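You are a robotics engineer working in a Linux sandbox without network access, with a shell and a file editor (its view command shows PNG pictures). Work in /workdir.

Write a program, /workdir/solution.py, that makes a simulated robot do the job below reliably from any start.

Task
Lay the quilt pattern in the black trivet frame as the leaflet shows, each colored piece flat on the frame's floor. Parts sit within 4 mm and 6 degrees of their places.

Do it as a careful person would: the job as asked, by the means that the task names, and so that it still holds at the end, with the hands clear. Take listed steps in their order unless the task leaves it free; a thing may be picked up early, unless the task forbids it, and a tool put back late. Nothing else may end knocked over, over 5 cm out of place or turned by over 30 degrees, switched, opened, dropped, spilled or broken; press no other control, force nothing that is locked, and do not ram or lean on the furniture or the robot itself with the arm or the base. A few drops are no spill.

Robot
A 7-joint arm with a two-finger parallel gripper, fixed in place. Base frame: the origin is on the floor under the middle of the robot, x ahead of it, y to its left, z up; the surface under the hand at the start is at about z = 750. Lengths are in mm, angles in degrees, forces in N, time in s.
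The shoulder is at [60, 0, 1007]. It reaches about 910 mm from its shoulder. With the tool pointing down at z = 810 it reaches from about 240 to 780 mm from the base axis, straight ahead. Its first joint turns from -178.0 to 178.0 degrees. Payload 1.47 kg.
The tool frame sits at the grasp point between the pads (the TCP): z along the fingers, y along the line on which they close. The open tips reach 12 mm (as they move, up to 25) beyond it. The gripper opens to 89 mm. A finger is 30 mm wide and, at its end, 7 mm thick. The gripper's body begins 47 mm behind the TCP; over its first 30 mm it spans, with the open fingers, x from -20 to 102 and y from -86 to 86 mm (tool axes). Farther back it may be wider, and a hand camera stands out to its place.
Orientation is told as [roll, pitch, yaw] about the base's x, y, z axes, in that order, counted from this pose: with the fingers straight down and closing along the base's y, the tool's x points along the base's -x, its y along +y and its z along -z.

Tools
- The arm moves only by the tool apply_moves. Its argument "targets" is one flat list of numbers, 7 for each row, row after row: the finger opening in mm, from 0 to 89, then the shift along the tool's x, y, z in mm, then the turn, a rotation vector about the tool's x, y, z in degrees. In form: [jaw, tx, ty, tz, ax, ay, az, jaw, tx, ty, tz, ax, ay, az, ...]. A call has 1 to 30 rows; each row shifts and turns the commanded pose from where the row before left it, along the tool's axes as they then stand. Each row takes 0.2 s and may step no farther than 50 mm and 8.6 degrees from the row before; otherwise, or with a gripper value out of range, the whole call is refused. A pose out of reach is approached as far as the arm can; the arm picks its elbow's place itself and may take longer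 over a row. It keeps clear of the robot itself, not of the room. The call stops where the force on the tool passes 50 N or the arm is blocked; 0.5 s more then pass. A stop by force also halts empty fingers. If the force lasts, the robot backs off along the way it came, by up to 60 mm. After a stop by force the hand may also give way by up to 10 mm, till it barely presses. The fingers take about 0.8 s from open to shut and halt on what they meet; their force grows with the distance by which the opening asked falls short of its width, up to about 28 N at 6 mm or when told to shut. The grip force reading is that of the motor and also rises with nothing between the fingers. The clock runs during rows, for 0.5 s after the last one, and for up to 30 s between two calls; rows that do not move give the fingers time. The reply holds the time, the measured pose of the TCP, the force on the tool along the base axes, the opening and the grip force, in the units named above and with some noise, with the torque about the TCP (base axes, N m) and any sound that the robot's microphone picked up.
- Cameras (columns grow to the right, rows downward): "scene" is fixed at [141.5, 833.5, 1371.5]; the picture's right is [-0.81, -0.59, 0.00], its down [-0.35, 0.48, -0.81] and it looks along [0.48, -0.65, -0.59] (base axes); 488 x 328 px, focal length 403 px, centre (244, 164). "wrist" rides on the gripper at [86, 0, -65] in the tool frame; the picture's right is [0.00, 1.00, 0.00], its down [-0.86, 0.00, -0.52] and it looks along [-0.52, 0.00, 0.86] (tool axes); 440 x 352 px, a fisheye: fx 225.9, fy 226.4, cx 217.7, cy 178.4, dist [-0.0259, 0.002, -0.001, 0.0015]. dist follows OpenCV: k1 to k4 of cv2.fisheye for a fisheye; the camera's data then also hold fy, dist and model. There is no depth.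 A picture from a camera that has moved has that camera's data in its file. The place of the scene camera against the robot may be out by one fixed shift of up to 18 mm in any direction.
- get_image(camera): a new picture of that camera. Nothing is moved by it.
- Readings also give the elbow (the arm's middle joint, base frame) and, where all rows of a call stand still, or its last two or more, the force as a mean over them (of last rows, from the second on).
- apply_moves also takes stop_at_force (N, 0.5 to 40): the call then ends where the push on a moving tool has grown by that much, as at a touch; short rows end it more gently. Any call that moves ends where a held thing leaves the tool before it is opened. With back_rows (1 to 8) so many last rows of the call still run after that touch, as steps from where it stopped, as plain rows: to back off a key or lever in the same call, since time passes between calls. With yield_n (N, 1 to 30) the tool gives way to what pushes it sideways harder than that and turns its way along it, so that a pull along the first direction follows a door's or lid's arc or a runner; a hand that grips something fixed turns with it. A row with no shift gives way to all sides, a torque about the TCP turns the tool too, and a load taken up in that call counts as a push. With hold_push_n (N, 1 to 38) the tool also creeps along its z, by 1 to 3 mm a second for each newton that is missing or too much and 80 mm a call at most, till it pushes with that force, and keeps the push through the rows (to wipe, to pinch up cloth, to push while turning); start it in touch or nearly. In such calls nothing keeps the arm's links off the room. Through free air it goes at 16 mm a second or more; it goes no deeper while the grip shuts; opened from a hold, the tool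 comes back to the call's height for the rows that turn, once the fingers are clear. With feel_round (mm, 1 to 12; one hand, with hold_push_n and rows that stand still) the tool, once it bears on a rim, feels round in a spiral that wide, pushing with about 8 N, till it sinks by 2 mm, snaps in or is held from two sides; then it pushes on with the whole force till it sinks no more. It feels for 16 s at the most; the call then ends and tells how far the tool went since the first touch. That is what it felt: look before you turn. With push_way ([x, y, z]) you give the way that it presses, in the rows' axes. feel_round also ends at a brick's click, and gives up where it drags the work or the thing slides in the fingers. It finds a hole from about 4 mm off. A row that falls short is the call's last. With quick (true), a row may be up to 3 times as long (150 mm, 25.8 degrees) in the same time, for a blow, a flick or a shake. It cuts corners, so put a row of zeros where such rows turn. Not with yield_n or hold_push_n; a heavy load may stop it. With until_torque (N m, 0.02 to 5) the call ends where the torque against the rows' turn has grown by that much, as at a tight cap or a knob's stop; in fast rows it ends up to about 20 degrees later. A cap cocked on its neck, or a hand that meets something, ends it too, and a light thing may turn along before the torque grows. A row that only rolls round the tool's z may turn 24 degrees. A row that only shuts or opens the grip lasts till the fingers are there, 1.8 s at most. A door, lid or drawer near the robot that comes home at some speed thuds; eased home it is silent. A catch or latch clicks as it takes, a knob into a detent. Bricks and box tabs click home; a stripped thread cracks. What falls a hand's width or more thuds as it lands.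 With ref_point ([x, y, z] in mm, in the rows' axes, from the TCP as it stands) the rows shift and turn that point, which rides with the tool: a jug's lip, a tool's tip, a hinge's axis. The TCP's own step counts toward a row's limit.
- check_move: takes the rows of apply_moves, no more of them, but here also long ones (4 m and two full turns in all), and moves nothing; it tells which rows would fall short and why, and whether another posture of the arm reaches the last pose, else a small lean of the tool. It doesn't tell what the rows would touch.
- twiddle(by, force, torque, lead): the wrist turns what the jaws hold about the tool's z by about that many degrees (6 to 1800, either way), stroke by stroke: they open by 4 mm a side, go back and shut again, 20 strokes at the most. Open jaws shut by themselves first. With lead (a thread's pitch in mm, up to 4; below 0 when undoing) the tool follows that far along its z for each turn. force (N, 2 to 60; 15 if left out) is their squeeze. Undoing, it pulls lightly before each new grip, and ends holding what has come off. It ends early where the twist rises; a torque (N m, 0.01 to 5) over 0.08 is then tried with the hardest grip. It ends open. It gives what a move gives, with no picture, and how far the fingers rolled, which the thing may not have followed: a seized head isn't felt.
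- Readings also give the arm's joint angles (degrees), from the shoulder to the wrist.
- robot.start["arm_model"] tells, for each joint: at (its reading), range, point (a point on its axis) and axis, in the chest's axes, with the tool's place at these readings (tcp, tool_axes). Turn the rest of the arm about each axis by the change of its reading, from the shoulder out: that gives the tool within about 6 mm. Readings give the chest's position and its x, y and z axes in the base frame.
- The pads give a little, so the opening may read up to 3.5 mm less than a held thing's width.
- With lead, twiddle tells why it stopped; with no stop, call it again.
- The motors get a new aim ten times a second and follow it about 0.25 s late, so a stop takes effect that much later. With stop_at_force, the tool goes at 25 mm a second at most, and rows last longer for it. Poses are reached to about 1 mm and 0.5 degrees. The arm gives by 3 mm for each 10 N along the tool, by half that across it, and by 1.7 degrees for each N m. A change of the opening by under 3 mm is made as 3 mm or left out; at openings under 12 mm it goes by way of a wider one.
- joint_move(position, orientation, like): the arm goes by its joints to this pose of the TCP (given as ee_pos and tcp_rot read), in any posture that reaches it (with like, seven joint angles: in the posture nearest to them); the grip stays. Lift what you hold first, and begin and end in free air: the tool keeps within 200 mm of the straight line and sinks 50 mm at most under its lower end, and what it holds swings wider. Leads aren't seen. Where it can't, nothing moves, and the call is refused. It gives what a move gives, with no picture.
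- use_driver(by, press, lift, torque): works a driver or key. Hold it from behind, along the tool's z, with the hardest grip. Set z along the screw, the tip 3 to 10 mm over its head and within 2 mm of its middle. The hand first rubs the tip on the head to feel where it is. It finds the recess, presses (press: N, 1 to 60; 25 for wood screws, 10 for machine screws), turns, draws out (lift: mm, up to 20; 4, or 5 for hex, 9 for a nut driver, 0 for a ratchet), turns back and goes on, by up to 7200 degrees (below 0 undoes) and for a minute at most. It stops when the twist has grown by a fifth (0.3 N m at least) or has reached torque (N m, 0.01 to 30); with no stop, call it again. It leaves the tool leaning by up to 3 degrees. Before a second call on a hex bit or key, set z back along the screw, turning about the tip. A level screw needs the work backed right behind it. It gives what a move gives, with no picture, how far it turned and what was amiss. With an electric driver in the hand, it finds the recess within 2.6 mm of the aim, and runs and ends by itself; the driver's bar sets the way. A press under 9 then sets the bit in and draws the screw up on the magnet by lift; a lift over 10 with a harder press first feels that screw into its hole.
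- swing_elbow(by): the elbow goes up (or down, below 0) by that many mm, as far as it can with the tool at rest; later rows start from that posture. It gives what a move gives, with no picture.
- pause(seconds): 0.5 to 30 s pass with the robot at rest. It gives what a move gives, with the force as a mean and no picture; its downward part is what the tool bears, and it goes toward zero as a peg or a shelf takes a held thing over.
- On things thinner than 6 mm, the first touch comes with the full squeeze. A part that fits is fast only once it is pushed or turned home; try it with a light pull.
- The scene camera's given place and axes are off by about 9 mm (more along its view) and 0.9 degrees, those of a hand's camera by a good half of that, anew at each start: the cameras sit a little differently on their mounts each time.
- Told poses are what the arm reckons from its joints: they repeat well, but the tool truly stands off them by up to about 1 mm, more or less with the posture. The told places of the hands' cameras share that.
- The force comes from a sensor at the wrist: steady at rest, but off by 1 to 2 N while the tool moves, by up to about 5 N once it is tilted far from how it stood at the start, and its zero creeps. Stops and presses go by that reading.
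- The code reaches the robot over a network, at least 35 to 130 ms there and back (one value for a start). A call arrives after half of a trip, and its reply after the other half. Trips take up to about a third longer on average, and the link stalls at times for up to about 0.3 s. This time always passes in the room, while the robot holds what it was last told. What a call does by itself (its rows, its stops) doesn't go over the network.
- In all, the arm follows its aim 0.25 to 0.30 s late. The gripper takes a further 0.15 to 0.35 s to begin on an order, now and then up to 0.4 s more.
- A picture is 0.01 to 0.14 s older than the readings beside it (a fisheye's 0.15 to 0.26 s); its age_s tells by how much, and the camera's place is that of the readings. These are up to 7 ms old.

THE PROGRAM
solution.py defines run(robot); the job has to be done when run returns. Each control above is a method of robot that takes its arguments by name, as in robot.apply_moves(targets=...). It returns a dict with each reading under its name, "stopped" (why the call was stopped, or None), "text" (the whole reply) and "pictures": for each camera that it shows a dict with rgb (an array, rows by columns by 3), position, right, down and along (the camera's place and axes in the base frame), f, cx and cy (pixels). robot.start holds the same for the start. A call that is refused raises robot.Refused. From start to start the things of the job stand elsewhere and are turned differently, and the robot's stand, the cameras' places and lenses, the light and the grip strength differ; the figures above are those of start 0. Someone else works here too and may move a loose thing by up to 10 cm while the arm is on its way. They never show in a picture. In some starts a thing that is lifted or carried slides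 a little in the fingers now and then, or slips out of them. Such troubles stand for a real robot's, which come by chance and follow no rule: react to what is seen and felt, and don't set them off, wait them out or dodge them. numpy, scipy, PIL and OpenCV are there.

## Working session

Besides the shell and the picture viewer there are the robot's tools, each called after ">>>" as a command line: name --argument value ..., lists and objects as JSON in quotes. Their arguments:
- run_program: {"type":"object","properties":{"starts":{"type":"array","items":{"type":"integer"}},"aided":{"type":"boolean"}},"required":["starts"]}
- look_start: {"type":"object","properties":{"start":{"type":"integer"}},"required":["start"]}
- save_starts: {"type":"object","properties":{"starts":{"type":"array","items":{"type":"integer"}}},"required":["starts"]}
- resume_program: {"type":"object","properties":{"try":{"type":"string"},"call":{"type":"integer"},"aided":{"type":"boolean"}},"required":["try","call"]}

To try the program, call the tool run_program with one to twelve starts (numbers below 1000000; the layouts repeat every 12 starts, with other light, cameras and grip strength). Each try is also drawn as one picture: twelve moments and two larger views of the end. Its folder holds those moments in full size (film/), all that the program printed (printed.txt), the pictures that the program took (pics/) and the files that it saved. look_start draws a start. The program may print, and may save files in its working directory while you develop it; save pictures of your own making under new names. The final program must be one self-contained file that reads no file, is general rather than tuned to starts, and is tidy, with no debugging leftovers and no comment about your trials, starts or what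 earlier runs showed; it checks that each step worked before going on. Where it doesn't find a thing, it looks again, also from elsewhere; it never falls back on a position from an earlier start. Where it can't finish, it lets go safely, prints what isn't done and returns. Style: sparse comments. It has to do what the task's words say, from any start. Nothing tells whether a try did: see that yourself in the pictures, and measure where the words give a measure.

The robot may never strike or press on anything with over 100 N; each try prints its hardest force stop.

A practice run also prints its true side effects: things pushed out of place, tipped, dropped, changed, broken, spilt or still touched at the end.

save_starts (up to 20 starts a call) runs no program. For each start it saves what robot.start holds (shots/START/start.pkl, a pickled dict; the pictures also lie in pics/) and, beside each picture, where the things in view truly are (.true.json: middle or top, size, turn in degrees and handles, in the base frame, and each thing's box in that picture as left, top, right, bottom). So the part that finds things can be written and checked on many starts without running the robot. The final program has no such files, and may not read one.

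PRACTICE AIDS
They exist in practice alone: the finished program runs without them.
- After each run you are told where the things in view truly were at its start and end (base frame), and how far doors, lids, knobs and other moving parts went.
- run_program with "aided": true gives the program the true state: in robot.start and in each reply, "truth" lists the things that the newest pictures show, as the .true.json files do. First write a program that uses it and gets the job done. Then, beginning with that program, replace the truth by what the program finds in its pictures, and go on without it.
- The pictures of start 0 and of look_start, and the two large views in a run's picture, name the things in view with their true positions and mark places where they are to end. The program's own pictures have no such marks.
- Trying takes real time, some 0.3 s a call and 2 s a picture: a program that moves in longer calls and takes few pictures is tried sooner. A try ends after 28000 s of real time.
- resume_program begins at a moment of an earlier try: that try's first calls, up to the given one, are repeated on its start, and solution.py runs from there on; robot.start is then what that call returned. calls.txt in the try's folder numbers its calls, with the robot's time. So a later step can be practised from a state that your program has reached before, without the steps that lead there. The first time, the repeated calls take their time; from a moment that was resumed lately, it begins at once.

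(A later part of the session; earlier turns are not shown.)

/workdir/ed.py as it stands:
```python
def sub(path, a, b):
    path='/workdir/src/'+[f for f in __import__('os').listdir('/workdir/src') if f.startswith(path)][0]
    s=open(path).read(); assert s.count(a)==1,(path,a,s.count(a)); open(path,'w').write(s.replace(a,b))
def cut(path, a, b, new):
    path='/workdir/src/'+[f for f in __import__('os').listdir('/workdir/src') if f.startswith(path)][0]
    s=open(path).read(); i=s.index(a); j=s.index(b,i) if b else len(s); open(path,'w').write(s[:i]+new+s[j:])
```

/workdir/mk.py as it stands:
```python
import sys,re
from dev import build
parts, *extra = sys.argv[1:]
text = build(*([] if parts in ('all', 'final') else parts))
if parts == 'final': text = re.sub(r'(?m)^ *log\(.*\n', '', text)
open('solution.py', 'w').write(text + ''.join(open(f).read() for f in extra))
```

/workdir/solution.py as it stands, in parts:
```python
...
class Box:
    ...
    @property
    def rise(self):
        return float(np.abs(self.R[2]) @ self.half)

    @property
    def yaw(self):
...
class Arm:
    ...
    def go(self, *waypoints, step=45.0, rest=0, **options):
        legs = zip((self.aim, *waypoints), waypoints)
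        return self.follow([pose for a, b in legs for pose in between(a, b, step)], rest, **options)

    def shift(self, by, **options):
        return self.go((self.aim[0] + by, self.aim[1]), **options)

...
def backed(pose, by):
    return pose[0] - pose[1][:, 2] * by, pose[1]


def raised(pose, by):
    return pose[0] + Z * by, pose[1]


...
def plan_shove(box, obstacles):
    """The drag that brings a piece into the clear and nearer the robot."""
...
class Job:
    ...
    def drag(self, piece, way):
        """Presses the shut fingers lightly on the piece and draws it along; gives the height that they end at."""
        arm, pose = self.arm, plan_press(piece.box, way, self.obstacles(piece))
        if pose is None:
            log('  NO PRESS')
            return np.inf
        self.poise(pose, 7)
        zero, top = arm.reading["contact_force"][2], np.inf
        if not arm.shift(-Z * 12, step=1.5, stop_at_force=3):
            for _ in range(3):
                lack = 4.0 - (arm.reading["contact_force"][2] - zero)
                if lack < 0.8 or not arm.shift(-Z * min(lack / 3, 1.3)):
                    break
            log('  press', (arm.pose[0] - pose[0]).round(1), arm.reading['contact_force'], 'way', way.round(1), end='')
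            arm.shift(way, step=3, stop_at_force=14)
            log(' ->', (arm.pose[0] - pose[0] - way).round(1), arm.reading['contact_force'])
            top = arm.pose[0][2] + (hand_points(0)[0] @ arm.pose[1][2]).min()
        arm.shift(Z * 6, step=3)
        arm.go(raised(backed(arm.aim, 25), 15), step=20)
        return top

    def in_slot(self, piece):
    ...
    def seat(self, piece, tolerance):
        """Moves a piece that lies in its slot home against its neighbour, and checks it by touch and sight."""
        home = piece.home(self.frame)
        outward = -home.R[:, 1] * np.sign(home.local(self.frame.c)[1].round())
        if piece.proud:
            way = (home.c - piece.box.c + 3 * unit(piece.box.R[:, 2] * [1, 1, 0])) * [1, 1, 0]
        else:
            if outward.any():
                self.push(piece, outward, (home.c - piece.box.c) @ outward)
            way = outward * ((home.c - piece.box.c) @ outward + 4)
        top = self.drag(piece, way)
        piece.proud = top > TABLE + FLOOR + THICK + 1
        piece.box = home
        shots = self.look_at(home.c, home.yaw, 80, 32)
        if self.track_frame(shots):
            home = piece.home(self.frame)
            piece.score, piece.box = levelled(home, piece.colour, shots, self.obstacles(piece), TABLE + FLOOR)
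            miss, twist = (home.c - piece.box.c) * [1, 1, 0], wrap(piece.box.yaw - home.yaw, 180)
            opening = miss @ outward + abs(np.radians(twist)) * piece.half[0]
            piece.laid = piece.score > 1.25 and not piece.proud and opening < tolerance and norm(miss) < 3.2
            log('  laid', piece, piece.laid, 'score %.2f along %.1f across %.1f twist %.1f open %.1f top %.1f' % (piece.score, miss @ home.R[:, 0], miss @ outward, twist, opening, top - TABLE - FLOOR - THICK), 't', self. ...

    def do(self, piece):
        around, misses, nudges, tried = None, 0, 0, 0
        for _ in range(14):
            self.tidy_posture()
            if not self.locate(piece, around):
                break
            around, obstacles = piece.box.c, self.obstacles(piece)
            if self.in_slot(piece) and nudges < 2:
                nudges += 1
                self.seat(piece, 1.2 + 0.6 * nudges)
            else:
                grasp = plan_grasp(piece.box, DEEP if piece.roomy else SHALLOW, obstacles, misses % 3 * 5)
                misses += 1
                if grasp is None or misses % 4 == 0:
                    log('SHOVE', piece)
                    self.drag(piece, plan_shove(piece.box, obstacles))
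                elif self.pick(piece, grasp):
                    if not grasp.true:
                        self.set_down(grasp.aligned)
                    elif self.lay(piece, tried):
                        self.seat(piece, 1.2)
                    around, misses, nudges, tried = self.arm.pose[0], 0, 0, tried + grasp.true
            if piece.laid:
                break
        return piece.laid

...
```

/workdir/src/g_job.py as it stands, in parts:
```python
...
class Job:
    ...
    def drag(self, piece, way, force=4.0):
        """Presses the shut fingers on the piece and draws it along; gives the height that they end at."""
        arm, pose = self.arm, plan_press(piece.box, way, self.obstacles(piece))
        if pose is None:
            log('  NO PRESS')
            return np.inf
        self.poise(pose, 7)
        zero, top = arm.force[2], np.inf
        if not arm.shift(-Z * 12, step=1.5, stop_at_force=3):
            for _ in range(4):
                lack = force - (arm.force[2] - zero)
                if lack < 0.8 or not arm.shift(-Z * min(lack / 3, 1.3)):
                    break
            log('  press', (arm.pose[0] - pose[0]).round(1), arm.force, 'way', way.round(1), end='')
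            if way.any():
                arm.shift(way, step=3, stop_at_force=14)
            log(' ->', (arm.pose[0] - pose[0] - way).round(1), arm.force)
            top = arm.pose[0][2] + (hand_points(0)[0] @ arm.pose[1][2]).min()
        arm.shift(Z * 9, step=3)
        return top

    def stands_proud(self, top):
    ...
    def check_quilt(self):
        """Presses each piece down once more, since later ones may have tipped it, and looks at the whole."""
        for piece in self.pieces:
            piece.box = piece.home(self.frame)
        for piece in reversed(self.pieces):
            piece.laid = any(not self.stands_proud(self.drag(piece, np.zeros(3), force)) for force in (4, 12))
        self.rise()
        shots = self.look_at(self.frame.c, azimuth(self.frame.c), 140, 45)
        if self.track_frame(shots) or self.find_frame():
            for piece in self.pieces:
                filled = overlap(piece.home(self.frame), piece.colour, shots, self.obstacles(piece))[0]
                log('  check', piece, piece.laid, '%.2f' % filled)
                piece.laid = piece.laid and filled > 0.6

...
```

```bash
cd /workdir && cat src/b_eye.py src/d_find.py
```

```text
def tool_axes(reading):
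    return Rotation.from_euler("xyz", reading["tcp_rot"], degrees=True).as_matrix() @ DOWN


def picture_axes(picture):
    u, _, vt = np.linalg.svd(np.array([picture[k] for k in ("right", "down", "along")], float).T)
    return u @ vt


class Camera:
    """The fisheye on the hand; `error` corrects its stated mount (mm, degrees)."""

    def __init__(self, start):
        picture, R = start["pictures"]["wrist"], tool_axes(start)
        self.at = R.T @ (np.array(picture["position"]) - start["ee_pos"])
        self.axes = R.T @ picture_axes(picture)
        self.error = np.zeros(6)
        self.f = np.array([picture["f"], picture["fy"]])
        self.middle = np.array([picture["cx"], picture["cy"]])
        self.dist = np.array(picture["dist"], float)
        self.size = np.array(picture["rgb"].shape[1::-1])
        pixels = np.stack(np.meshgrid(*map(np.arange, self.size)), -1)
        xy = (pixels - self.middle) / self.f
        r = np.maximum(np.linalg.norm(xy, axis=-1), 1e-9)
        angles = np.linspace(0, 1.4, 300)
        theta = np.interp(r, self.bend(angles), angles)
        self.rays = np.dstack([xy * (np.sin(theta) / r)[..., None], np.cos(theta)])
        self.lit = np.linalg.norm(pixels - self.size / 2, axis=-1) < 0.535 * self.size[0]

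    def bend(self, theta):
        return theta * np.polyval([*self.dist[::-1], 1], theta ** 2)

    def pixels(self, q):
        r = np.maximum(np.hypot(q[..., 0], q[..., 1]), 1e-9)
        theta = np.minimum(np.arctan2(r, q[..., 2]), 1.4)
        return q[..., :2] * (self.bend(theta) / r)[..., None] * self.f + self.middle


# Per colour: (hue, saturation) from a lit top to a shaded side, spread, and brightness against the table's.
PALETTE = {
    "purple": ((-62, 0.09), (-57, 0.24), 0.020, (0.0, 1.4)),
    "orange": ((54, 0.20), (56, 0.43), 0.020, (0.15, 2.0)),
    "green": ((155, 0.075), (136, 0.26), 0.022, (0.0, 1.4)),
    "cream": ((73, 0.058), (68, 0.12), 0.012, (0.3, 3.0)),
    "blue": ((-108, 0.11), (-104, 0.33), 0.020, (0.0, 1.4)),
    "pink": ((20, 0.08), (30, 0.19), 0.014, (0.3, 3.0)),
    "teal": ((-146, 0.08), (-149, 0.27), 0.020, (0.0, 1.4)),
    "yellow": ((77, 0.17), (74, 0.39), 0.022, (0.15, 2.4)),
    "red": ((32, 0.22), (35, 0.58), 0.020, (0.0, 1.2)),
    "board": ((46, 0.06), (48, 0.15), 0.014, (0.0, 0.8)),
    "grey": ((-125, 0.012), (55, 0.02), 0.013, (0.0, 3.0)),
}
COLOURS = list(PALETTE)


def colour_labels(shot):
    """Each pixel's colour and brightness, with the grey table as the reference for white."""
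    rgb = cv2.GaussianBlur(shot.rgb, (0, 0), 0.8) + 0.5
    coarse = np.s_[::4, ::4]
    seen, spots = cv2.blur(rgb, (5, 5))[coarse].reshape(-1, 3), shot.on_plane(TABLE, coarse).reshape(-1, 3)
    cast = np.log(seen[:, [0, 2]] / seen[:, 1:2])
    ok = shot.sees(spots) & (np.hypot(spots[:, 0] - 550, spots[:, 1] - 90) < 480) & (spots[:, 0] < 800)
    ok &= (np.abs(cast) < 0.22).all(1) & (seen.max(1) < 245)
    white = np.full(3, 110.0)
    if ok.sum() > 30:
        ok &= seen[:, 1] > 0.6 * np.percentile(seen[ok, 1], 90)
        white = np.exp(np.insert(np.median(cast[ok], 0), 1, 0)) * np.median(seen[ok, 1])
    r, g, b = np.moveaxis(rgb / white.astype(np.float32), -1, 0)
    total = r + g + b
    u, v, light = (r - g) / total / 2 ** 0.5, (r + g - 2 * b) / total / 6 ** 0.5, total / 3
    grain = (0.35 / rgb.mean(2)) ** 2
    costs = []
    for *ends, spread, (dim, bright) in PALETTE.values():
        (u0, v0), (u1, v1) = [(s * float(np.cos(np.radians(h))), s * float(np.sin(np.radians(h)))) for h, s in ends]
        du, dv = u1 - u0, v1 - v0
        t = np.clip(((u - u0) * du + (v - v0) * dv) / (du * du + dv * dv), 0, 1)
        off = (u - u0 - t * du) ** 2 + (v - v0 - t * dv) ** 2
        costs.append(off / (spread ** 2 + grain) + ((light - np.clip(light, dim, bright)) / 0.08) ** 2)
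    return np.where(shot.camera.lit, np.argmin(costs, 0), -1).astype(np.int8), light


class Shot:
    """One picture of the hand camera with the pose that it was taken from."""

    def __init__(self, camera, picture, reading):
        self.camera = camera
        self.rgb = picture["rgb"].astype(np.float32)
        self.p = np.array(reading["ee_pos"], float)
        self.R = picture_axes(picture) @ camera.axes.T
        self.jaw = reading["gripper_width"]
        self.hand = [b.carried(self.p, self.R) for b in hand_boxes(self.jaw)]
        self.grey = self.rgb.mean(2)
        self.masked_for = self.free = None
        self.labels, self.light = colour_labels(self)

    def mask(self, colour):
        return self.labels == COLOURS.index(colour)

    @property
    def eye(self):
        return self.p + self.R @ (self.camera.at + self.camera.error[:3])

    @property
    def axes(self):
        return self.R @ self.camera.axes @ turn(self.camera.error[3:])

    @property
    def unmasked(self):
        """Every third pixel's freedom from the hand and the lens's rim."""
        if self.masked_for is not self.camera.error:
            rays = self.camera.rays[1::3, 1::3]
            free = self.sees(self.eye + rays.reshape(-1, 3) @ self.axes.T * 400)
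            self.masked_for, self.free = self.camera.error, free.reshape(rays.shape[:2]).astype(np.float32)
        return self.free

    def project(self, points):
        return self.camera.pixels((points - self.eye) @ self.axes)

    def on_plane(self, z, where=np.s_[:]):
        d = self.camera.rays[where] @ self.axes.T
        return self.eye + d * ((z - self.eye[2]) / np.minimum(d[..., 2:], -1e-3))

    def sees(self, points, others=(), margin=1.5, border=4):
        uv, size, eye = self.project(points), self.camera.size, self.eye
        ok = ((uv > border) & (uv < size - 1 - border)).all(-1)
        ok &= np.linalg.norm(uv - size / 2, axis=-1) < 0.535 * size[0] - border
        for box in [b.grown(margin) for b in self.hand] + list(others):
            ok[ok] = ~box.blocks(eye, points[ok])
        return ok


def sample(image, uv):
    uv = np.asarray(uv, np.float32)
    if uv.size == 0:
        return np.zeros(uv.shape[:-1] + image.shape[2:], np.float32)
    grid = uv if uv.ndim == 3 else uv[:, None]
    if len(grid) > 30000:
        return np.concatenate([sample(image, part) for part in np.array_split(uv, 2)])
    values = cv2.remap(image, grid, None, cv2.INTER_LINEAR, borderMode=cv2.BORDER_REPLICATE)
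    return values.reshape(uv.shape[:-1] + image.shape[2:])


def normals(shot, points, along, outward):
    """Pixels of edge points, and the edge's normal in the picture on the `outward` side."""
    uv = shot.project(points)
    t = unit(shot.project(points + 0.3 * along) - uv)
    n = np.stack([t[:, 1], -t[:, 0]], -1)
    side = ((shot.project(points + 0.3 * outward) - uv) * n).sum(-1)
    return uv, n * np.where(side < 0, -1, 1)[:, None]


def profiles(image, uv, n, steps):
    line = uv[:, None] + n[:, None] * steps[:, None]
    t = np.stack([-n[:, 1], n[:, 0]], -1)[:, None]
    return sum(sample(image, line + k * t) for k in (-1.5, -0.5, 0.5, 1.5)) / 4


def peak(strength, steps, weight):
    """Place and height of each row's best local maximum."""
    a, b, c = strength[:, :-2], strength[:, 1:-1], strength[:, 2:]
    score = np.where((b >= a) & (b > c), b * weight[..., 1:-1], 0)
    rows, k = np.arange(len(b)), score.argmax(1)
    a, b, c = a[rows, k], b[rows, k], c[rows, k]
    shift = np.clip(0.5 * (a - c) / np.minimum(a - 2 * b + c, -1e-6), -1, 1)
    return steps[k + 1] + shift * (steps[1] - steps[0]), np.where(score[rows, k] > 0, b, 0)


def slope(profile):
    """Smoothed change per pixel along profiles sampled at half pixels; three samples shorter at each end."""
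    p = profile
    return (p[:, 6:] - p[:, :-6] + 2 * (p[:, 5:-1] - p[:, 1:-5]) + 1.5 * (p[:, 4:-2] - p[:, 2:-4])) / 8.5


class Marks:
    """Edge points of a model (in its own axes) with the pixels where a picture shows them."""

    def __init__(self, shot, points, uv, n, weight):
        self.shot, self.points, self.uv, self.n, self.weight = shot, points, uv, n, weight

    def misses(self, box):
        return ((self.shot.project(box.world(self.points)) - self.uv) * self.n).sum(-1)


def robust_step(misses, weight, prior, sigma, scale):
    """One reweighted Gauss-Newton step; `prior` is how far the state is from its expected value."""
    count = len(sigma)
    r = misses(np.zeros(count))
    J = np.stack([(misses(0.02 * e) - r) / 0.02 for e in np.eye(count)], -1)
    d, stiff = np.zeros(count), 1 / np.asarray(sigma, float) ** 2
    for _ in range(5):
        w = weight / (1 + ((r + J @ d) / scale) ** 2) ** 2
        H = (J.T * w) @ J + np.diag(stiff)
        d = -np.linalg.solve(H, J.T @ (w * r) + stiff * prior)
    return d, np.sqrt(np.diag(np.linalg.inv(H)))


def box_edges(box, shot):
    """Points on a box's visible edges: place, direction, outward side, on the outline or not, narrowest face (px)."""
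    eye, rows = box.local(shot.eye), []
    for k in range(3):
        a, b = (k + 1) % 3, (k + 2) % 3
        A, B, T = np.eye(3)[[a, b, k]]
        t = np.linspace(-1, 1, int(np.clip(box.half[k] / 2, 4, 16)))[:, None] * (box.half[k] - 2.2)
        for sa, sb in ((1, 1), (1, -1), (-1, 1), (-1, -1)):
            shows_a, shows_b = sa * eye[a] > box.half[a], sb * eye[b] > box.half[b]
            if shows_a or shows_b:
                da, db = A * sa * box.half[a], B * sb * box.half[b]
                across = [-2 * db if shows_a else -2 * da, -2 * da if shows_b else -2 * db]
                out = A * sa if shows_a and shows_b else A * sa + B * sb
                rest = np.r_[T, out, across[0], across[1], shows_a != shows_b]
                ray = np.abs(eye - da - db)
                normal = unit(A * sa + B * sb if shows_a and shows_b else A * sa * ray[b] + B * sb * ray[a])
                rounded = da + db + 0.9 * normal - (A * sa + B * sb)
                rows.append(np.c_[rounded + t * T, np.tile(rest, (len(t), 1))])
    rows = np.vstack(rows) if rows else np.zeros((0, 16))
    points = box.world(rows[:, :3])
    uv, n = normals(shot, points, rows[:, 3:6] @ box.R.T, rows[:, 6:9] @ box.R.T)
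    widths = [np.abs(((shot.project(points + rows[:, k:k + 3] @ box.R.T) - uv) * n).sum(1)) for k in (9, 12)]
    return rows[:, :3], uv, n, rows[:, 15] > 0, np.minimum(*widths)


def unobscured(shot, points, uv, n, others):
    """Edge points that are seen with some room on both sides of the edge."""
    step = (shot.axes[:, :2] @ n.T).T * (np.linalg.norm(points - shot.eye, axis=1) * 3 / shot.camera.f[0])[:, None]
    points = points + 3 * unit(shot.eye - points)
    seen = shot.sees(np.vstack([points + step, points - step]), others, margin=1.0)
    return seen[:len(uv)] & seen[len(uv):]


def piece_marks(shot, box, colour, others, reach):
    """Beyond a reach of 3 px the outline is sought in the colour labels, within it in the picture's edges."""
    points, uv, n, outline, width = box_edges(box, shot)
    ok = unobscured(shot, box.world(points), uv, n, others) & (outline if reach > 3 else outline | (width > 3))
    points, uv, n, outline, width = points[ok], uv[ok], n[ok], outline[ok], width[ok]
    steps = np.arange(-reach - 2, reach + 2.1, 0.5)
    near = np.exp(-0.5 * (steps[3:-3] / (0.6 * reach)) ** 2)
    if not len(points):
        return Marks(shot, points, uv, n, np.zeros(0))
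    if reach > 3:
        inside = cv2.blur(shot.mask(colour).astype(np.float32), (3, 3))
        shift, height = peak(-slope(profiles(inside, uv, n, steps)), steps[3:-3], near)
        weight = (height > 0.12) * 1.0
    else:
        change = slope(profiles(shot.rgb, uv, n, steps))
        grey = change.mean(-1, keepdims=True)
        strength = np.linalg.norm(grey + 2.0 * (change - grey), axis=-1)
        shift, height = peak(strength, steps[3:-3], near)
        weight = np.clip((height - 3) / 12, 0, 1) * np.where((width > 0.8) & (width < 3), 0.15, 1)
    return Marks(shot, points, uv + n * shift[:, None], n, weight)


def fit_box(box, colour, shots, others, sigma, reaches=(9, 6, 4, 2.5, 2, 1.5), expected=None):
    """Fits a piece to the pictures; sigma is the play of its place and turn along its own axes."""
    expected = expected or box
    others = [o for o in others if o.distance(box.c) < box.half.max() + 40]
    for reach in reaches:
        marks = [piece_marks(shot, box, colour, others, reach) for shot in shots]
        weight = np.concatenate([m.weight for m in marks])
        if np.count_nonzero(weight) < 6:
            return box, 0.0
        step, _ = robust_step(lambda d: np.concatenate([m.misses(box.stepped(d)) for m in marks]),
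                              weight, box.offset_from(expected), sigma, max(0.8, 0.6 * reach))
        box = box.stepped(step)
    misses = np.concatenate([m.misses(box) for m in marks])
    return box, float(np.mean((weight > 0) * np.exp(-0.5 * (misses / 0.6) ** 2)))


def overlap(box, colour, shots, others):
    """Shares of the box's image that show the colour, and of the colour around it that the box leaves out."""
    hit = area = stray = 0
    others = [o for o in others if o.distance(box.c) < box.half.max() + 50]
    for shot in shots:
        uv = shot.project(box.world(np.vstack([SIGNS, SIGNS * [0, 1, 1]]) * (box.half + 7)))
        lo, hi = [np.clip(e, 0, shot.camera.size).astype(int) for e in (uv.min(0), uv.max(0) + 1)]
        where, eye = np.s_[lo[1]:hi[1]:2, lo[0]:hi[0]:2], shot.eye
        rays = shot.camera.rays[where].reshape(-1, 3) @ shot.axes.T
        ok = (box.grown(7).entry(eye, rays) < np.inf) & shot.camera.lit[where].ravel()
        rays, shown = rays[ok], shot.mask(colour)[where].ravel()[ok]
        depth = box.grown(-1).entry(eye, rays)
        inner, outer = depth < np.inf, box.grown(1.5).entry(eye, rays) == np.inf
        for other in [b.grown(1.5) for b in shot.hand] + [o.grown(0.5) for o in others]:
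            meets = other.entry(eye, rays)
            inner &= meets > depth
            if other.half.max() < 80:
                outer &= meets == np.inf
        hit, area, stray = hit + np.sum(inner & shown), area + np.sum(inner), stray + np.sum(outer & shown)
    return hit / max(area, 8), stray / max(hit, 1)


CELL = 2.0
FLOOR, RIM, INNER, OUTER = 6.0, 12.0, 76.5, 85.0


def in_view(shot, points, others):
    """A quicker `sees` for many points; it leaves out flat angles and points with the others behind them too."""
    rays = unit(points - shot.eye)
    seen = (sample(shot.unmasked, (shot.project(points) - 1) / 3) > 0.99) & (rays[..., 2] < -0.45)
    for box in others:
        seen[seen] = box.entry(shot.eye, rays[seen]) > (TABLE - shot.eye[2]) / rays[seen][:, 2]
    return seen


def top_view(shots, image, middle, extent, z, others=()):
    """Grid points at height z, the mean of image(shot) at each, and how many pictures see it."""
    axes = [m + np.arange(-e, e + 1, CELL) for m, e in zip(middle, extent)]
    grid = np.stack(np.meshgrid(*axes, [z], indexing="ij"), -1)[:, :, 0]
    total = count = 0
    for shot in shots:
        seen = in_view(shot, grid, others)
        total, count = total + seen * sample(image(shot).astype(np.float32), shot.project(grid)), count + seen
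    return grid, total / np.maximum(count, 1), count


def blobs(grid, mask, least):
    """Bounding rectangles (middle, heading, length, width) of a top view's patches of at least that area."""
    count, labels, stats, _ = cv2.connectedComponentsWithStats(mask.astype(np.uint8))
    for k in range(1, count):
        if stats[k, cv2.CC_STAT_AREA] * CELL ** 2 >= least:
            middle, (a, b), angle = cv2.minAreaRect(grid[labels == k][:, :2].astype(np.float32))
            yield np.array(middle), angle + (90 if b > a else 0), max(a, b) + CELL, min(a, b) + CELL


def opened(mask, size):
    return cv2.morphologyEx(mask.astype(np.uint8), cv2.MORPH_OPEN, np.ones((size, size), np.uint8))


def frame_at(xy, yaw):
    """The frame's own axes have their origin on the table under its middle."""
    return Box([xy[0], xy[1], TABLE], rz(yaw), [OUTER, OUTER, RIM])


def frame_parts(frame):
    wall = span((INNER, OUTER - 1), (1 - OUTER, OUTER - 1), (0, RIM))
    floor = span((-INNER, INNER), (-INNER, INNER), (0, FLOOR))
    return [floor.carried(frame.c, frame.R)] + [wall.carried(frame.c, frame.R @ rz(90 * k)) for k in range(4)]


def spot_frame(shots, middle, extent, others=()):
    """The best match of a square border, dark or in the outer logs' colours, with lighter table around it."""
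    def dark(shot):
        value = np.where(shot.mask("grey"), np.clip((0.68 - shot.light) / 0.15, -1, 1), -1)
        return np.where(shot.mask("purple") | shot.mask("orange"), 1, value)

    grid, value, _ = top_view(shots, dark, middle, np.add(extent, 130), TABLE + RIM, others)
    offsets = np.stack(np.meshgrid(*[np.arange(-136, 137, CELL)] * 2, indexing="ij"), -1)
    best = (-np.inf, None)
    for yaw in range(0, 90, 3):
        ring = np.abs(offsets @ rz(yaw)[:2, :2]).max(-1)
        rim, around = (ring > 70) & (ring < 84), (ring > 86) & (ring < 96)
        kernel = (rim / rim.sum() - around / around.sum()).astype(np.float32)
        score = cv2.filter2D(value.astype(np.float32), -1, kernel, borderType=cv2.BORDER_CONSTANT)[65:-65, 65:-65]
        k = np.unravel_index(score.argmax(), score.shape)
        best = max(best, (score[k], frame_at(grid[65:, 65:][k], yaw)), key=lambda b: b[0])
    return best[1]


# Edges of the frame's wall: distance from the middle, height, range of view slopes, brighter side, least contrast.
FRAME_EDGES = [(84.45, 10.6, (-0.73, -0.04), 1, 3.0), (83.2, 12.3, (-1.7, -0.73), 1, 3.0), (84.5, 0.0, (0.1, 2.0), 1, 3.0),
               (77.2, 12.1, (-1.3, -0.35), 1, 1.2), (75.9, 6.3, (-1.3, -0.35), -1, 1.2)]


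def frame_marks(shot, frame, others, reach):
    outward = np.repeat([X, Y, -X, -Y], 36, 0)
    along = np.cross(Z, outward)
    steps, eye, parts = np.arange(-reach - 2, reach + 2.1, 0.5), frame.local(shot.eye), []
    for half, z, (low, high), sign, least in FRAME_EDGES[:5 if reach < 3 else 3]:
        points = outward * half + along * np.tile(np.linspace(5 - half, half - 5, 36), 4)[:, None] + Z * z
        view = ((eye - points) * outward).sum(1) / (eye[2] - z)
        uv, n = normals(shot, frame.world(points), along @ frame.R.T, outward @ frame.R.T)
        ok = (view > low) & (view < high) & unobscured(shot, frame.world(points), uv, n, others)
        if ok.any():
            points, uv, n = points[ok], uv[ok], n[ok]
            near = np.exp(-0.5 * (steps[3:-3] / reach) ** 2)
            shift, height = peak(sign * slope(profiles(shot.grey, uv, n, steps)), steps[3:-3], near)
            parts.append((points, uv + n * shift[:, None], n, (height > least) * (1.0 if least > 2 else 0.5)))
    empty = (np.zeros((0, 3)), np.zeros((0, 2)), np.zeros((0, 2)), np.zeros(0))
    return Marks(shot, *map(np.concatenate, zip(empty, *parts)))


def quilt_marks(shot, frame, laid, others, reach):
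    """Edges of the frame and of the pieces laid in it, all in the frame's axes."""
    boxes = [piece.home(frame) for piece in laid]
    parts = [frame_marks(shot, frame, boxes + others, reach)]
    for piece, box in zip(laid, boxes):
        hiding = [b for b in boxes + frame_parts(frame)[1:] if b is not box and b.distance(box.c) < 70]
        parts.append(piece_marks(shot, box, piece.colour, hiding + others, reach))
        parts[-1].points = frame.local(box.world(parts[-1].points))
    return Marks(shot, *(np.concatenate([getattr(m, k) for m in parts]) for k in ("points", "uv", "n", "weight")))


def fit_frame(frame, shots, laid=(), others=(), calibrate=False, reaches=(9, 5, 2.5, 2, 1.5)):
    """Fits the frame, and if asked the camera's mount; also gives the worst picture's share of edges met."""
    camera = shots[0].camera
    play = [6, 6, 6, 0.7, 0.7, 0.7] if calibrate else []
    for reach in reaches:
        marks = [quilt_marks(shot, frame, laid, list(others), reach) for shot in shots]
        weight, error = np.concatenate([m.weight for m in marks]), camera.error
        if np.count_nonzero(weight) < 20:
            return frame, 0.0

        def misses(d):
            camera.error = error + d[3:] if calibrate else error
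            moved = frame_at(frame.c[:2] + d[:2], frame.yaw + d[2])
            return np.concatenate([m.misses(moved) for m in marks])

        d, spread = robust_step(misses, weight, np.r_[0, 0, 0, error[:len(play)]], [10, 10, 5] + play, 0.3 + 0.3 * reach)
        misses(d)
        frame = frame_at(frame.c[:2] + d[:2], frame.yaw + d[2])
    shares = [np.mean((np.abs(m.misses(frame)) < 1) & (m.weight > 0)) for m in marks if len(m.weight) > 15]
    return frame, min(shares, default=0.0) * (spread[:2].max() < 1.0)


TABLE_MIDDLE, TABLE_EXTENT = (600, 90), (350, 580)


def find_boards(shots):
    grid, share, count = top_view(shots, lambda s: s.mask("board"), TABLE_MIDDLE, TABLE_EXTENT, TABLE + 8)
    mask = cv2.morphologyEx(opened((share > 0.55) & (count > 1), 4), cv2.MORPH_CLOSE, np.ones((11, 11), np.uint8))
    return [Box([*middle, TABLE + 4], rz(yaw), [length / 2, width / 2, 4])
            for middle, yaw, length, width in blobs(grid, mask, 8000)]


def find_leaflet(shots):
    """The standing leaflet as a slab, from features that neighbouring pictures see well above the table."""
    sift, features, points = cv2.SIFT_create(), [], []
    for shot in shots:
        keys, words = sift.detectAndCompute(shot.grey.astype(np.uint8), shot.camera.lit.astype(np.uint8))
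        uv = np.array([k.pt for k in keys]).reshape(-1, 2)
        features.append((shot.eye, unit(sample(shot.camera.rays.astype(np.float32), uv)) @ shot.axes.T, words))
    for (eye_a, rays_a, words_a), (eye_b, rays_b, words_b) in zip(features, features[1:]):
        if min(len(rays_a), len(rays_b)) < 2:
            continue
        for best, second in cv2.BFMatcher().knnMatch(words_a, words_b, k=2):
            rays = np.stack([rays_a[best.queryIdx], -rays_b[best.trainIdx]], 1)
            depths = np.linalg.lstsq(rays, eye_b - eye_a, rcond=None)[0]
            if best.distance < 0.85 * second.distance and depths.min() > 80 and norm(rays @ depths + eye_a - eye_b) < 3:
                points.append(eye_a + rays[:, 0] * depths[0])
    points = np.array([p for p in points if 30 < p[2] - TABLE < 400 and radius(p) < 1100]).reshape(-1, 3)
    if len(points) < 12:
        return []
    best, random = np.zeros(len(points), bool), np.random.default_rng(0)
    for a, b, c in points[random.integers(len(points), size=(1500, 3))]:
        n = unit(np.cross(b - a, c - a))
        close = np.abs((points - a) @ n) < 5
        if 0.1 < abs(n[2]) < 0.8 and close.sum() > best.sum():
            best = close
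    if best.sum() < 12:
        return []
    middle = points[best].mean(0)
    n = np.linalg.svd(points[best] - middle, full_matrices=False)[2][2]
    n = n * np.sign(n[2])
    across = unit(np.cross(Z, n))
    R = np.stack([across, np.cross(n, across), n], 1)
    sideways = (points[best] - middle) @ across
    foot = (TABLE - middle[2]) / R[2, 1]
    return [span((sideways.min() - 30, sideways.max() + 30), (foot - 5, foot + 360), (-40, 3)).carried(middle, R)]
```

```bash
cd /workdir && cat src/e_pieces.py src/f_plan.py rec.py
```

```text
WIDE, SLACK = 16.0, 0.4


class Piece:
    """`place` is its middle in the frame, `way` the heading of its length there, `box` where it was last seen.

    Beside a roomy piece's place the frame is still empty enough for the fingers.
    """

    def __init__(self, colour, length, width, place, way):
        self.colour, self.half = colour, np.array([length, width, THICK]) / 2
        self.place, self.way = np.array([*place, FLOOR + THICK / 2]), way
        self.place[1 - way // 90] += SLACK * np.sign(place[1 - way // 90])
        self.roomy = colour not in ("yellow", "red")
        self.box, self.score, self.laid, self.proud = None, 0.0, False, False

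    def __str__(self):
        return f"{self.colour} {2 * self.half[0]:.0f} mm piece"

    def home(self, frame):
        return Box(frame.world(self.place), frame.R @ rz(self.way), self.half)

    def outward(self, frame):
        """The way across the piece to the nearer wall; none for the middle one."""
        across = 1 - self.way // 90
        return frame.R[:, across] * np.sign(self.place[across])


def pattern():
    """The leaflet's pieces in its order, from the outside in; x is its right and y its top."""
    pieces = []
    for k, colour in enumerate(COLOURS[:8]):
        length, out = 152 - WIDE * k, 68 - WIDE * (k // 2)
        if k % 2 == 0:
            places = (0, out), (-out, -8)
        else:
            places = (8, -out), (out, 0)
        pieces += [Piece(colour, length, WIDE, places[0], 0), Piece(colour, length - WIDE, WIDE, places[1], 90)]
    return pieces + [Piece("red", 24, 24, (0, 0), 0)]


def upright(box):
    """The same cuboid with its z axis up, or with its y axis up if it lies on its side."""
    k = 2 if abs(box.R[2, 2]) > 0.3 else 1
    return box if box.R[2, k] > 0 else Box(box.c, box.R * [1, -1, -1], box.half)


def judge(box, colour, shots, others, sigma=(8, 8, 6, 15, 10, 15), **options):
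    box, edges = fit_box(box, colour, shots, others, sigma, **options)
    filled, stray = overlap(box, colour, shots, others)
    return edges + filled - 1.5 * stray - 0.1 * max(0, TABLE - 2 - (box.c[2] - box.rise)), upright(box)


def doubt(box, colour, shots, hiding, others):
    """How far the pictures are from showing the colour up to both ends of the box and no farther."""
    local = np.array(list(itertools.product(box.half[0] + [-9, -6, -3, 5, 8, 11], (-4, 0, 4), (-3, 0, 3))))
    inside, total = local[:, 0] < box.half[0], 0
    for points in (box.world(local), box.world(-local)):
        right = count = 0
        for shot in shots:
            past = shot.sees(points, hiding) & (box.grown(1.5).entry(shot.eye, points - shot.eye) == np.inf)
            seen = np.array([inside & shot.sees(points, others), ~inside & past])
            shown = sample(shot.mask(colour).astype(np.float32), shot.project(points)) > 0.5
            right, count = right + (seen & (shown == inside)).sum(1), count + seen.sum(1)
        total += 1 - ((right + 0.5) / (count + 1)).min()
    return total


def levelled(box, colour, shots, others, level, lengthwise=5, **options):
    """The best pose near the box that lies level on a surface of that height."""
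    k = 1 + int(np.abs(box.R[2, 1:]).argmax())
    box = Box([*box.c[:2], level + box.half[k]], rz(box.yaw) @ turn(X * 90 * (k == 1)), box.half)
    sigma = np.full(6, 0.02)
    sigma[[0, 3 - k, 3 + k]] = lengthwise, 5, 5
    return judge(box, colour, shots, others, sigma, **options)


def settled(score, box, colour, shots, others, levels):
    """Prefers a pose that lies level on one of these heights where the pictures allow it."""
    level = min(levels, key=lambda z: abs(z + 7 - box.c[2]))
    flat = levelled(box, colour, shots, others, level, reaches=(2.5, 2, 1.5))
    return flat[1] if flat[0] > score - 0.12 else box


def closest(shots, box, count):
    """The pictures that show most of a box's length, the nearest first."""
    line = box.world(np.outer(np.linspace(-1, 1, 5), X * box.half[0]))
    ranked = [(s.sees(line, border=12).sum(), -norm(s.eye - box.c), k) for k, s in enumerate(shots)]
    return [shots[k] for seen, _, k in sorted(ranked, reverse=True)[:count] if seen > 2]


def hull(shots, colour, guess, others):
    """Middle, heading and pitch of the space round a guess that every picture sees in the colour."""
    axes = [np.arange(-h, h + 1, 2.5) for h in guess.half + [8, 5, 0]]
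    local = np.stack(np.meshgrid(*axes), -1).reshape(-1, 3)
    points, yes, no = guess.world(local), 0, 0
    for shot in shots:
        seen = in_view(shot, points, others)
        shown = sample(opened(shot.mask(colour), 3).astype(np.float32), shot.project(points)) > 0.5
        yes, no = yes + (seen & shown), no + (seen & ~shown)
    local = local[(yes > 1) & (yes > 4 * no)]
    if len(local) < 30:
        return None
    yaw, pitch = np.degrees(np.arctan(np.polyfit(local[:, 0], local[:, 1:], 1)[0])) * (guess.half[0] > 26)
    return guess.world(local.mean(0)), guess.yaw + yaw, -pitch


def best_pose(piece, point, yaw, pitch, shots, others):
    """Tries the ways in which a piece can lie, flat, on its side or propped on an edge."""
    starts = [(0, pitch, roll) for roll in (0, 90, 35, -35)]
    if piece.half[0] < 30:
        starts += [(0, pitch + sign * 350 / piece.half[0] / 1.3, roll) for sign in (1, -1) for roll in (0, 90)]
    if piece.half[0] < 13:
        starts += [(0, pitch, roll) for pitch in (18, -18) for roll in (22, -22)] + [(90, 0, 0), (90, 0, 90), (0, 90, 0), (90, 90, 0)]
    boxes = [Box(point, rz(yaw + spin) @ turn(Y * pitch) @ turn(X * roll), piece.half) for spin, pitch, roll in starts]
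    return max((judge(box, piece.colour, shots, others) for box in boxes), key=lambda fit: fit[0])


def sightings(pieces, shots, middle, extent, hiding, others, wanted=None):
    """Scored poses, each with its pictures, for pieces of one colour, from every patch of it that the pictures agree on."""
    colour, found, mask = pieces[0].colour, [], False
    for z in (13, 24):
        grid, share, count = top_view(shots, lambda s: opened(s.mask(colour), 3), middle, extent, TABLE + z, hiding)
        mask = mask | opened((share > 0.6) & (count > 1), 3)
    for xy, yaw, length, width in blobs(grid, mask, 110):
        guess = Box([*xy, TABLE + 19], rz(yaw), [length / 2, width / 2, 27])
        near = closest(shots, guess, 4)
        solid = hull(near, colour, guess, hiding) if width < 60 and length < 190 else None
        for piece in pieces if solid else []:
            lack = 2 * piece.half[0] - length
            shifts = [0] if -26 < lack < 22 else []
            if piece is wanted and 14 < lack < piece.half[0] * 1.5:
                shifts += [-lack / 2, lack / 2]
            for shift in shifts:
                point = solid[0] + rz(solid[1]) @ turn(Y * solid[2]) @ X * shift
                found.append((piece, *best_pose(piece, point, *solid[1:], near, others), near))
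    return found


DEEP, SHALLOW = 9.0, 5.5


def skin(box, step):
    """Points on a box's faces, at most `step` apart."""
    axes = [np.linspace(-h, h, int(np.ceil(2 * h / step)) + 1) for h in box.half]
    points = np.stack(np.meshgrid(*axes), -1).reshape(-1, 3)
    return box.world(points[(np.abs(points) > box.half - 1e-6).any(1)])


@functools.lru_cache(None)
def hand_points(jaw):
    """Points on the fingers, and on the rest of the hand and wrist."""
    boxes = hand_boxes(jaw) + [span((20, 104), (-32, 32), (-125, -47)), span((-50, 50), (-50, 50), (-290, -160))]
    return (np.vstack([skin(box, 4) for box in boxes[:2]] + [skin(box, 7.5) for box in boxes[2:4]]),
            np.vstack([skin(box, 11) for box in boxes[4:8]] + [skin(box, 18) for box in boxes[8:]]))


def gap(points, obstacles):
    """The least distance of the points from the table and the obstacles."""
    least, middle = points[:, 2].min() - TABLE, points.mean(0)
    extent = np.linalg.norm(points - middle, axis=1).max()
    for box in obstacles:
        if box.distance(middle) - extent < least:
            least = min(least, box.distance(points).min())
    return float(least)


def apart(box, others):
    return all(other.distance(skin(box, 4)).min() > -4 for other in others if other.distance(box.c) < 90)


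def room(pose, jaw, obstacles):
    """The free space round the hand; all but the fingers need 5 mm more."""
    p, R = pose
    ends, rest = hand_points(round(jaw))
    return min(gap(p + ends @ R.T, obstacles), gap(p + rest @ R.T, obstacles) - 5)


def backed(pose, by):
    return pose[0] - pose[1][:, 2] * by, pose[1]


def raised(pose, by):
    return pose[0] + Z * by, pose[1]


def holding(box, held):
    """The tool pose that puts a piece, which lies at `held` in the tool frame, where the box is."""
    R = box.R @ held.R.T
    return box.c - R @ held.c, R


def squared(held):
    """The same cuboid in the tool frame, with its x axis along the tool's and its z axis against the tool's."""
    R = held.R if abs(held.R[0, 0]) > abs(held.R[0, 1]) else held.R @ rz(90)
    x, z = R[:, 0] * np.sign(R[0, 0]), -R[:, 2] * np.sign(R[2, 2])
    return Box(held.c, np.stack([x, np.cross(z, x), z], 1), held.half)


class Grasp:
    """A true grasp takes the top edge of a piece's sides squarely, as laying it needs."""

    def __init__(self, pose, width, jaw, true, aligned):
        self.pose, self.width, self.jaw, self.true, self.aligned = pose, width, jaw, true, aligned


def grasps(box, bite):
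    """Ways to take a piece, the plainest first."""
    options = []
    for up, across in itertools.permutations(range(3), 2):
        top = box.R[:, up] * np.sign(box.R[2, up])
        along = 3 - up - across
        if top[2] < 0.55 or box.half[across] > 37:
            continue
        slack, spare = max(box.half[along] - 14, 0), np.clip(box.half[along] - 20, 0, 18)
        offsets = {0, -spare, spare, -slack, slack}
        for side, offset, pitch, roll, skew in itertools.product(
                (1, -1), offsets, (0, 15, -15, 28, -28, 40, -40), (0, 10, -10), (0, 15, -15, 30, -30)):
            aligned = pitch == roll == skew == 0
            true = aligned and up == 2 and box.half[across] == box.half[1] and abs(offset) <= spare
            cost = abs(offset) / 40 + abs(pitch) / 15 + abs(roll) / 6 + abs(skew) / 12 + 3 * (not true)
            y = box.R[:, across] * side
            R = np.stack([np.cross(y, -top), y, -top], 1)
            cost += (across == 0) * 0.8 + 3 * (1 - top[2]) - 0.3 * R[:, 0] @ unit(box.c - SHOULDER)
            point = box.c + box.R[:, along] * offset + top * box.half[up]
            deepest = bite if true else DEEP if up == 2 else SHALLOW
            depths = [d for d in (DEEP, 7, SHALLOW) if d <= deepest] if aligned else (DEEP, 7)
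            options.append((cost, R, point, top, 2 * box.half[[across, along]], (pitch, roll, skew), depths, true))
    for _, R, point, top, (width, length), (pitch, roll, skew), depths, true in sorted(options, key=lambda o: o[0]):
        R = R @ rz(skew) @ turn(X * roll) @ turn(Y * pitch)
        edge = np.array([-12 * np.sign(pitch), 0, tip_length(width) + 1 - np.cos(np.radians(pitch))])
        need = width + min(length, 30) * abs(np.sin(np.radians(skew))) * 1.2
        for depth, play in itertools.product(depths, (14, 7)):
            pose = (point - top * depth - R @ edge, R)
            if not (reachable(*pose) and reachable(*backed(pose, 45))):
                break
            yield Grasp(pose, width, min(need + play, 89), true, pitch == roll == skew == 0)


def plan_grasp(box, bite, obstacles, skip):
    def free(grasp):
        jaws = (grasp.jaw, (grasp.jaw + grasp.width) / 2 + 1, grasp.width + 2)
        return (grasp.pose[1][2, 0] > -0.45
                and all(room(grasp.pose, jaw, obstacles) > 1 for jaw in jaws)
                and room(backed(grasp.pose, 25), grasp.jaw, obstacles) > 1)

    return next(itertools.islice(filter(free, grasps(box, bite)), skip, None), None)


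def squeezed(box, pose):
    """Where a piece lies in the tool frame once the pads have squared it."""
    held = box.seen_from(*pose)
    k = int(np.abs(held.R[1]).argmax())
    y = held.R[:, k] * np.sign(held.R[1, k])
    fix = turn(unit(np.cross(y, Y)) * angle_between(y, Y))
    bite = Z * tip_length(0)
    return Box((bite + fix @ (held.c - bite)) * [1, 0, 1], fix @ held.R, held.half)


def free_spots(near, obstacles):
    """Bare places on the table within easy reach, the best first."""
    spots = np.array([polar(r, a, TABLE + 4) for r in range(300, 561, 20) for a in range(-48, 61, 3)])
    spots = spots[spots[:, 0] > 330]
    space = np.min([box.distance(spots) for box in obstacles] + [np.full(len(spots), 115.0)], 0)
    return spots[np.argsort(np.linalg.norm(spots - near, axis=1) / 40 - space)]


def plan_set_down(held, near, obstacles, jaw, roll_over):
    """A tool pose that sets the held piece on the table: flat, tipped towards flat, or else as it lay."""
    k = 2 if roll_over else int(np.abs(held.R[2]).argmax())
    for spot in free_spots(near, obstacles)[:60:4]:
        for spin, sign in itertools.product((180, 135, 225, 90, 270), (1, -1)):
            face = held.R[:, k] * sign
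            tilt = angle_between(face, Z)
            if tilt > 105:
                continue
            R = posed(spot, 0, spin)[1] @ turn(unit(np.cross(face, Z)) * min(tilt, 48))
            box = held.carried(np.zeros(3), R)
            pose = (np.array([*spot[:2], TABLE + box.rise]) - box.c, R)
            points = skin(held.carried(*pose), 8) + Z * 5
            if reachable(*pose) and not wrist_straight(*pose) and R[2, 0] > -0.45 and room(raised(pose, 3), jaw, obstacles) > 1 \
                    and gap(points, [b.grown(15) for b in obstacles]) > 0:
                return pose
    return None


def plan_press(box, way, obstacles):
    """A pose of the shut fingers on top of a piece, from which they can drag it along `way`.

    They press on its middle if they can, and on its nearest corner at the end of the arm's reach.
    """
    nearest = np.sign(box.local(SHOULDER)) * (box.half - 4)
    for share, spare in ((0, 6), (0.6, 6), (1, 6), (1, 3), (1, 0.5)):
        above = box.world(nearest * share) + Z * 100
        top = above - Z * box.entry(above, -Z)
        pitches = (0, 12, -12) if box.half[0] > 17 else (12, -12)
        turns = [posed(top, 0, spin)[1] @ turn(Y * pitch) for spin in spins(top, box.yaw) for pitch in pitches]
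        for R in turns + [posed(top, outward)[1] for outward in (15, 28, 38, 46, 52, 57, 61)]:
            tips = hand_points(0)[0] @ R.T
            pose = (top - tips[tips[:, 2] < tips[:, 2].min() + 0.5].mean(0), R)
            if all(reachable(p, R, spare) and room((p + Z * 4, R), 0, obstacles) > 1
                   for p in (pose[0], pose[0] + way, backed(pose, 25)[0])):
                return pose
    return None


def plan_push(box, way, obstacles):
    """A pose of the shut fingers beside a piece, from which their back can push it along `way`."""
    point = box.c - way * (box.half[1] + 11) + Z * (box.rise - SHALLOW + tip_length(0))
    pose = posed(point, 0, spins(point, heading(way) + 90)[0])
    return pose if reachable(*pose) and room(pose, 0, obstacles) > 1 else None


def plan_shove(box, obstacles):
    """The drag that brings a piece into the clear and nearer the robot."""
    higher = [o for o in obstacles if o.c[2] + o.rise > box.c[2] - box.rise + 3]
    points, inward = skin(box.grown(-1), 5), unit((SHOULDER - box.c) * [1, 1, 0])

    def space(way):
        return min([o.distance(points + way).min() for o in higher] + [22])

    def worth(way):
        if min(space(way * t) for t in (0.2, 0.4, 0.6, 0.8, 1)) < min(space(0), 2) - 1.5:
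            return -100
        return space(way) + way @ inward * (0.6 if radius(box.c) > 620 else 0.02)

    return max((rz(box.yaw + angle) @ X * length for angle in range(0, 360, 15) for length in (12, 24, 45)), key=worth)


import pickle as _pk, zlib as _z
class _Rec:
    def __init__(s, robot):
        s.r, s.start, s.Refused, s.log = robot, robot.start, robot.Refused, [('start', {}, dict(robot.start))]
    def __getattr__(s, name):
        def call(**kw):
            out = getattr(s.r, name)(**kw)
            s.log.append((name, kw, dict(out)))
            return out
        return call
    def save(s):
        _pk.dump(s.log, open('log.pkl', 'wb'))
_run = run
_lines = []
def log(*a, end='\n'):
    _lines.append(' '.join(map(str, a)) + end)
def run(robot):
    r = _Rec(robot)
    try:
        _run(r)
    finally:
        r.save()
        open('debug.txt', 'w').write(''.join(_lines))
```

```bash
cd /workdir && cat > e1.py <<'EOF'
from ed import *
sub('g', """        arm.shift(Z * 9, step=3)
        return top
""", """        arm.shift(Z * 6, step=3)
        arm.go(raised(backed(arm.aim, 22), 8), step=15)
        return top
""")
sub('g', """    def rise(self):
        self.arm.go(raised(backed(self.arm.aim, 25), 12), step=20)

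""", "")
sub('g', """        top = self.drag(piece, way)
        self.rise()
""", """        top = self.drag(piece, way)
""")
sub('g', """                    self.drag(piece, plan_shove(piece.box, obstacles))
                    self.rise()
""", """                    self.drag(piece, plan_shove(piece.box, obstacles))
""")
sub('g', """for force in (4, 12))
        self.rise()
""", """for force in (4, 12))
""")
EOF
python3 e1.py && grep -n "rise()" src/*.py; python3 mk.py all rec.py && python3 -c "import solution" && python3 -m pyflakes solution.py 2>/dev/null | head
```

```text
(no output)
```

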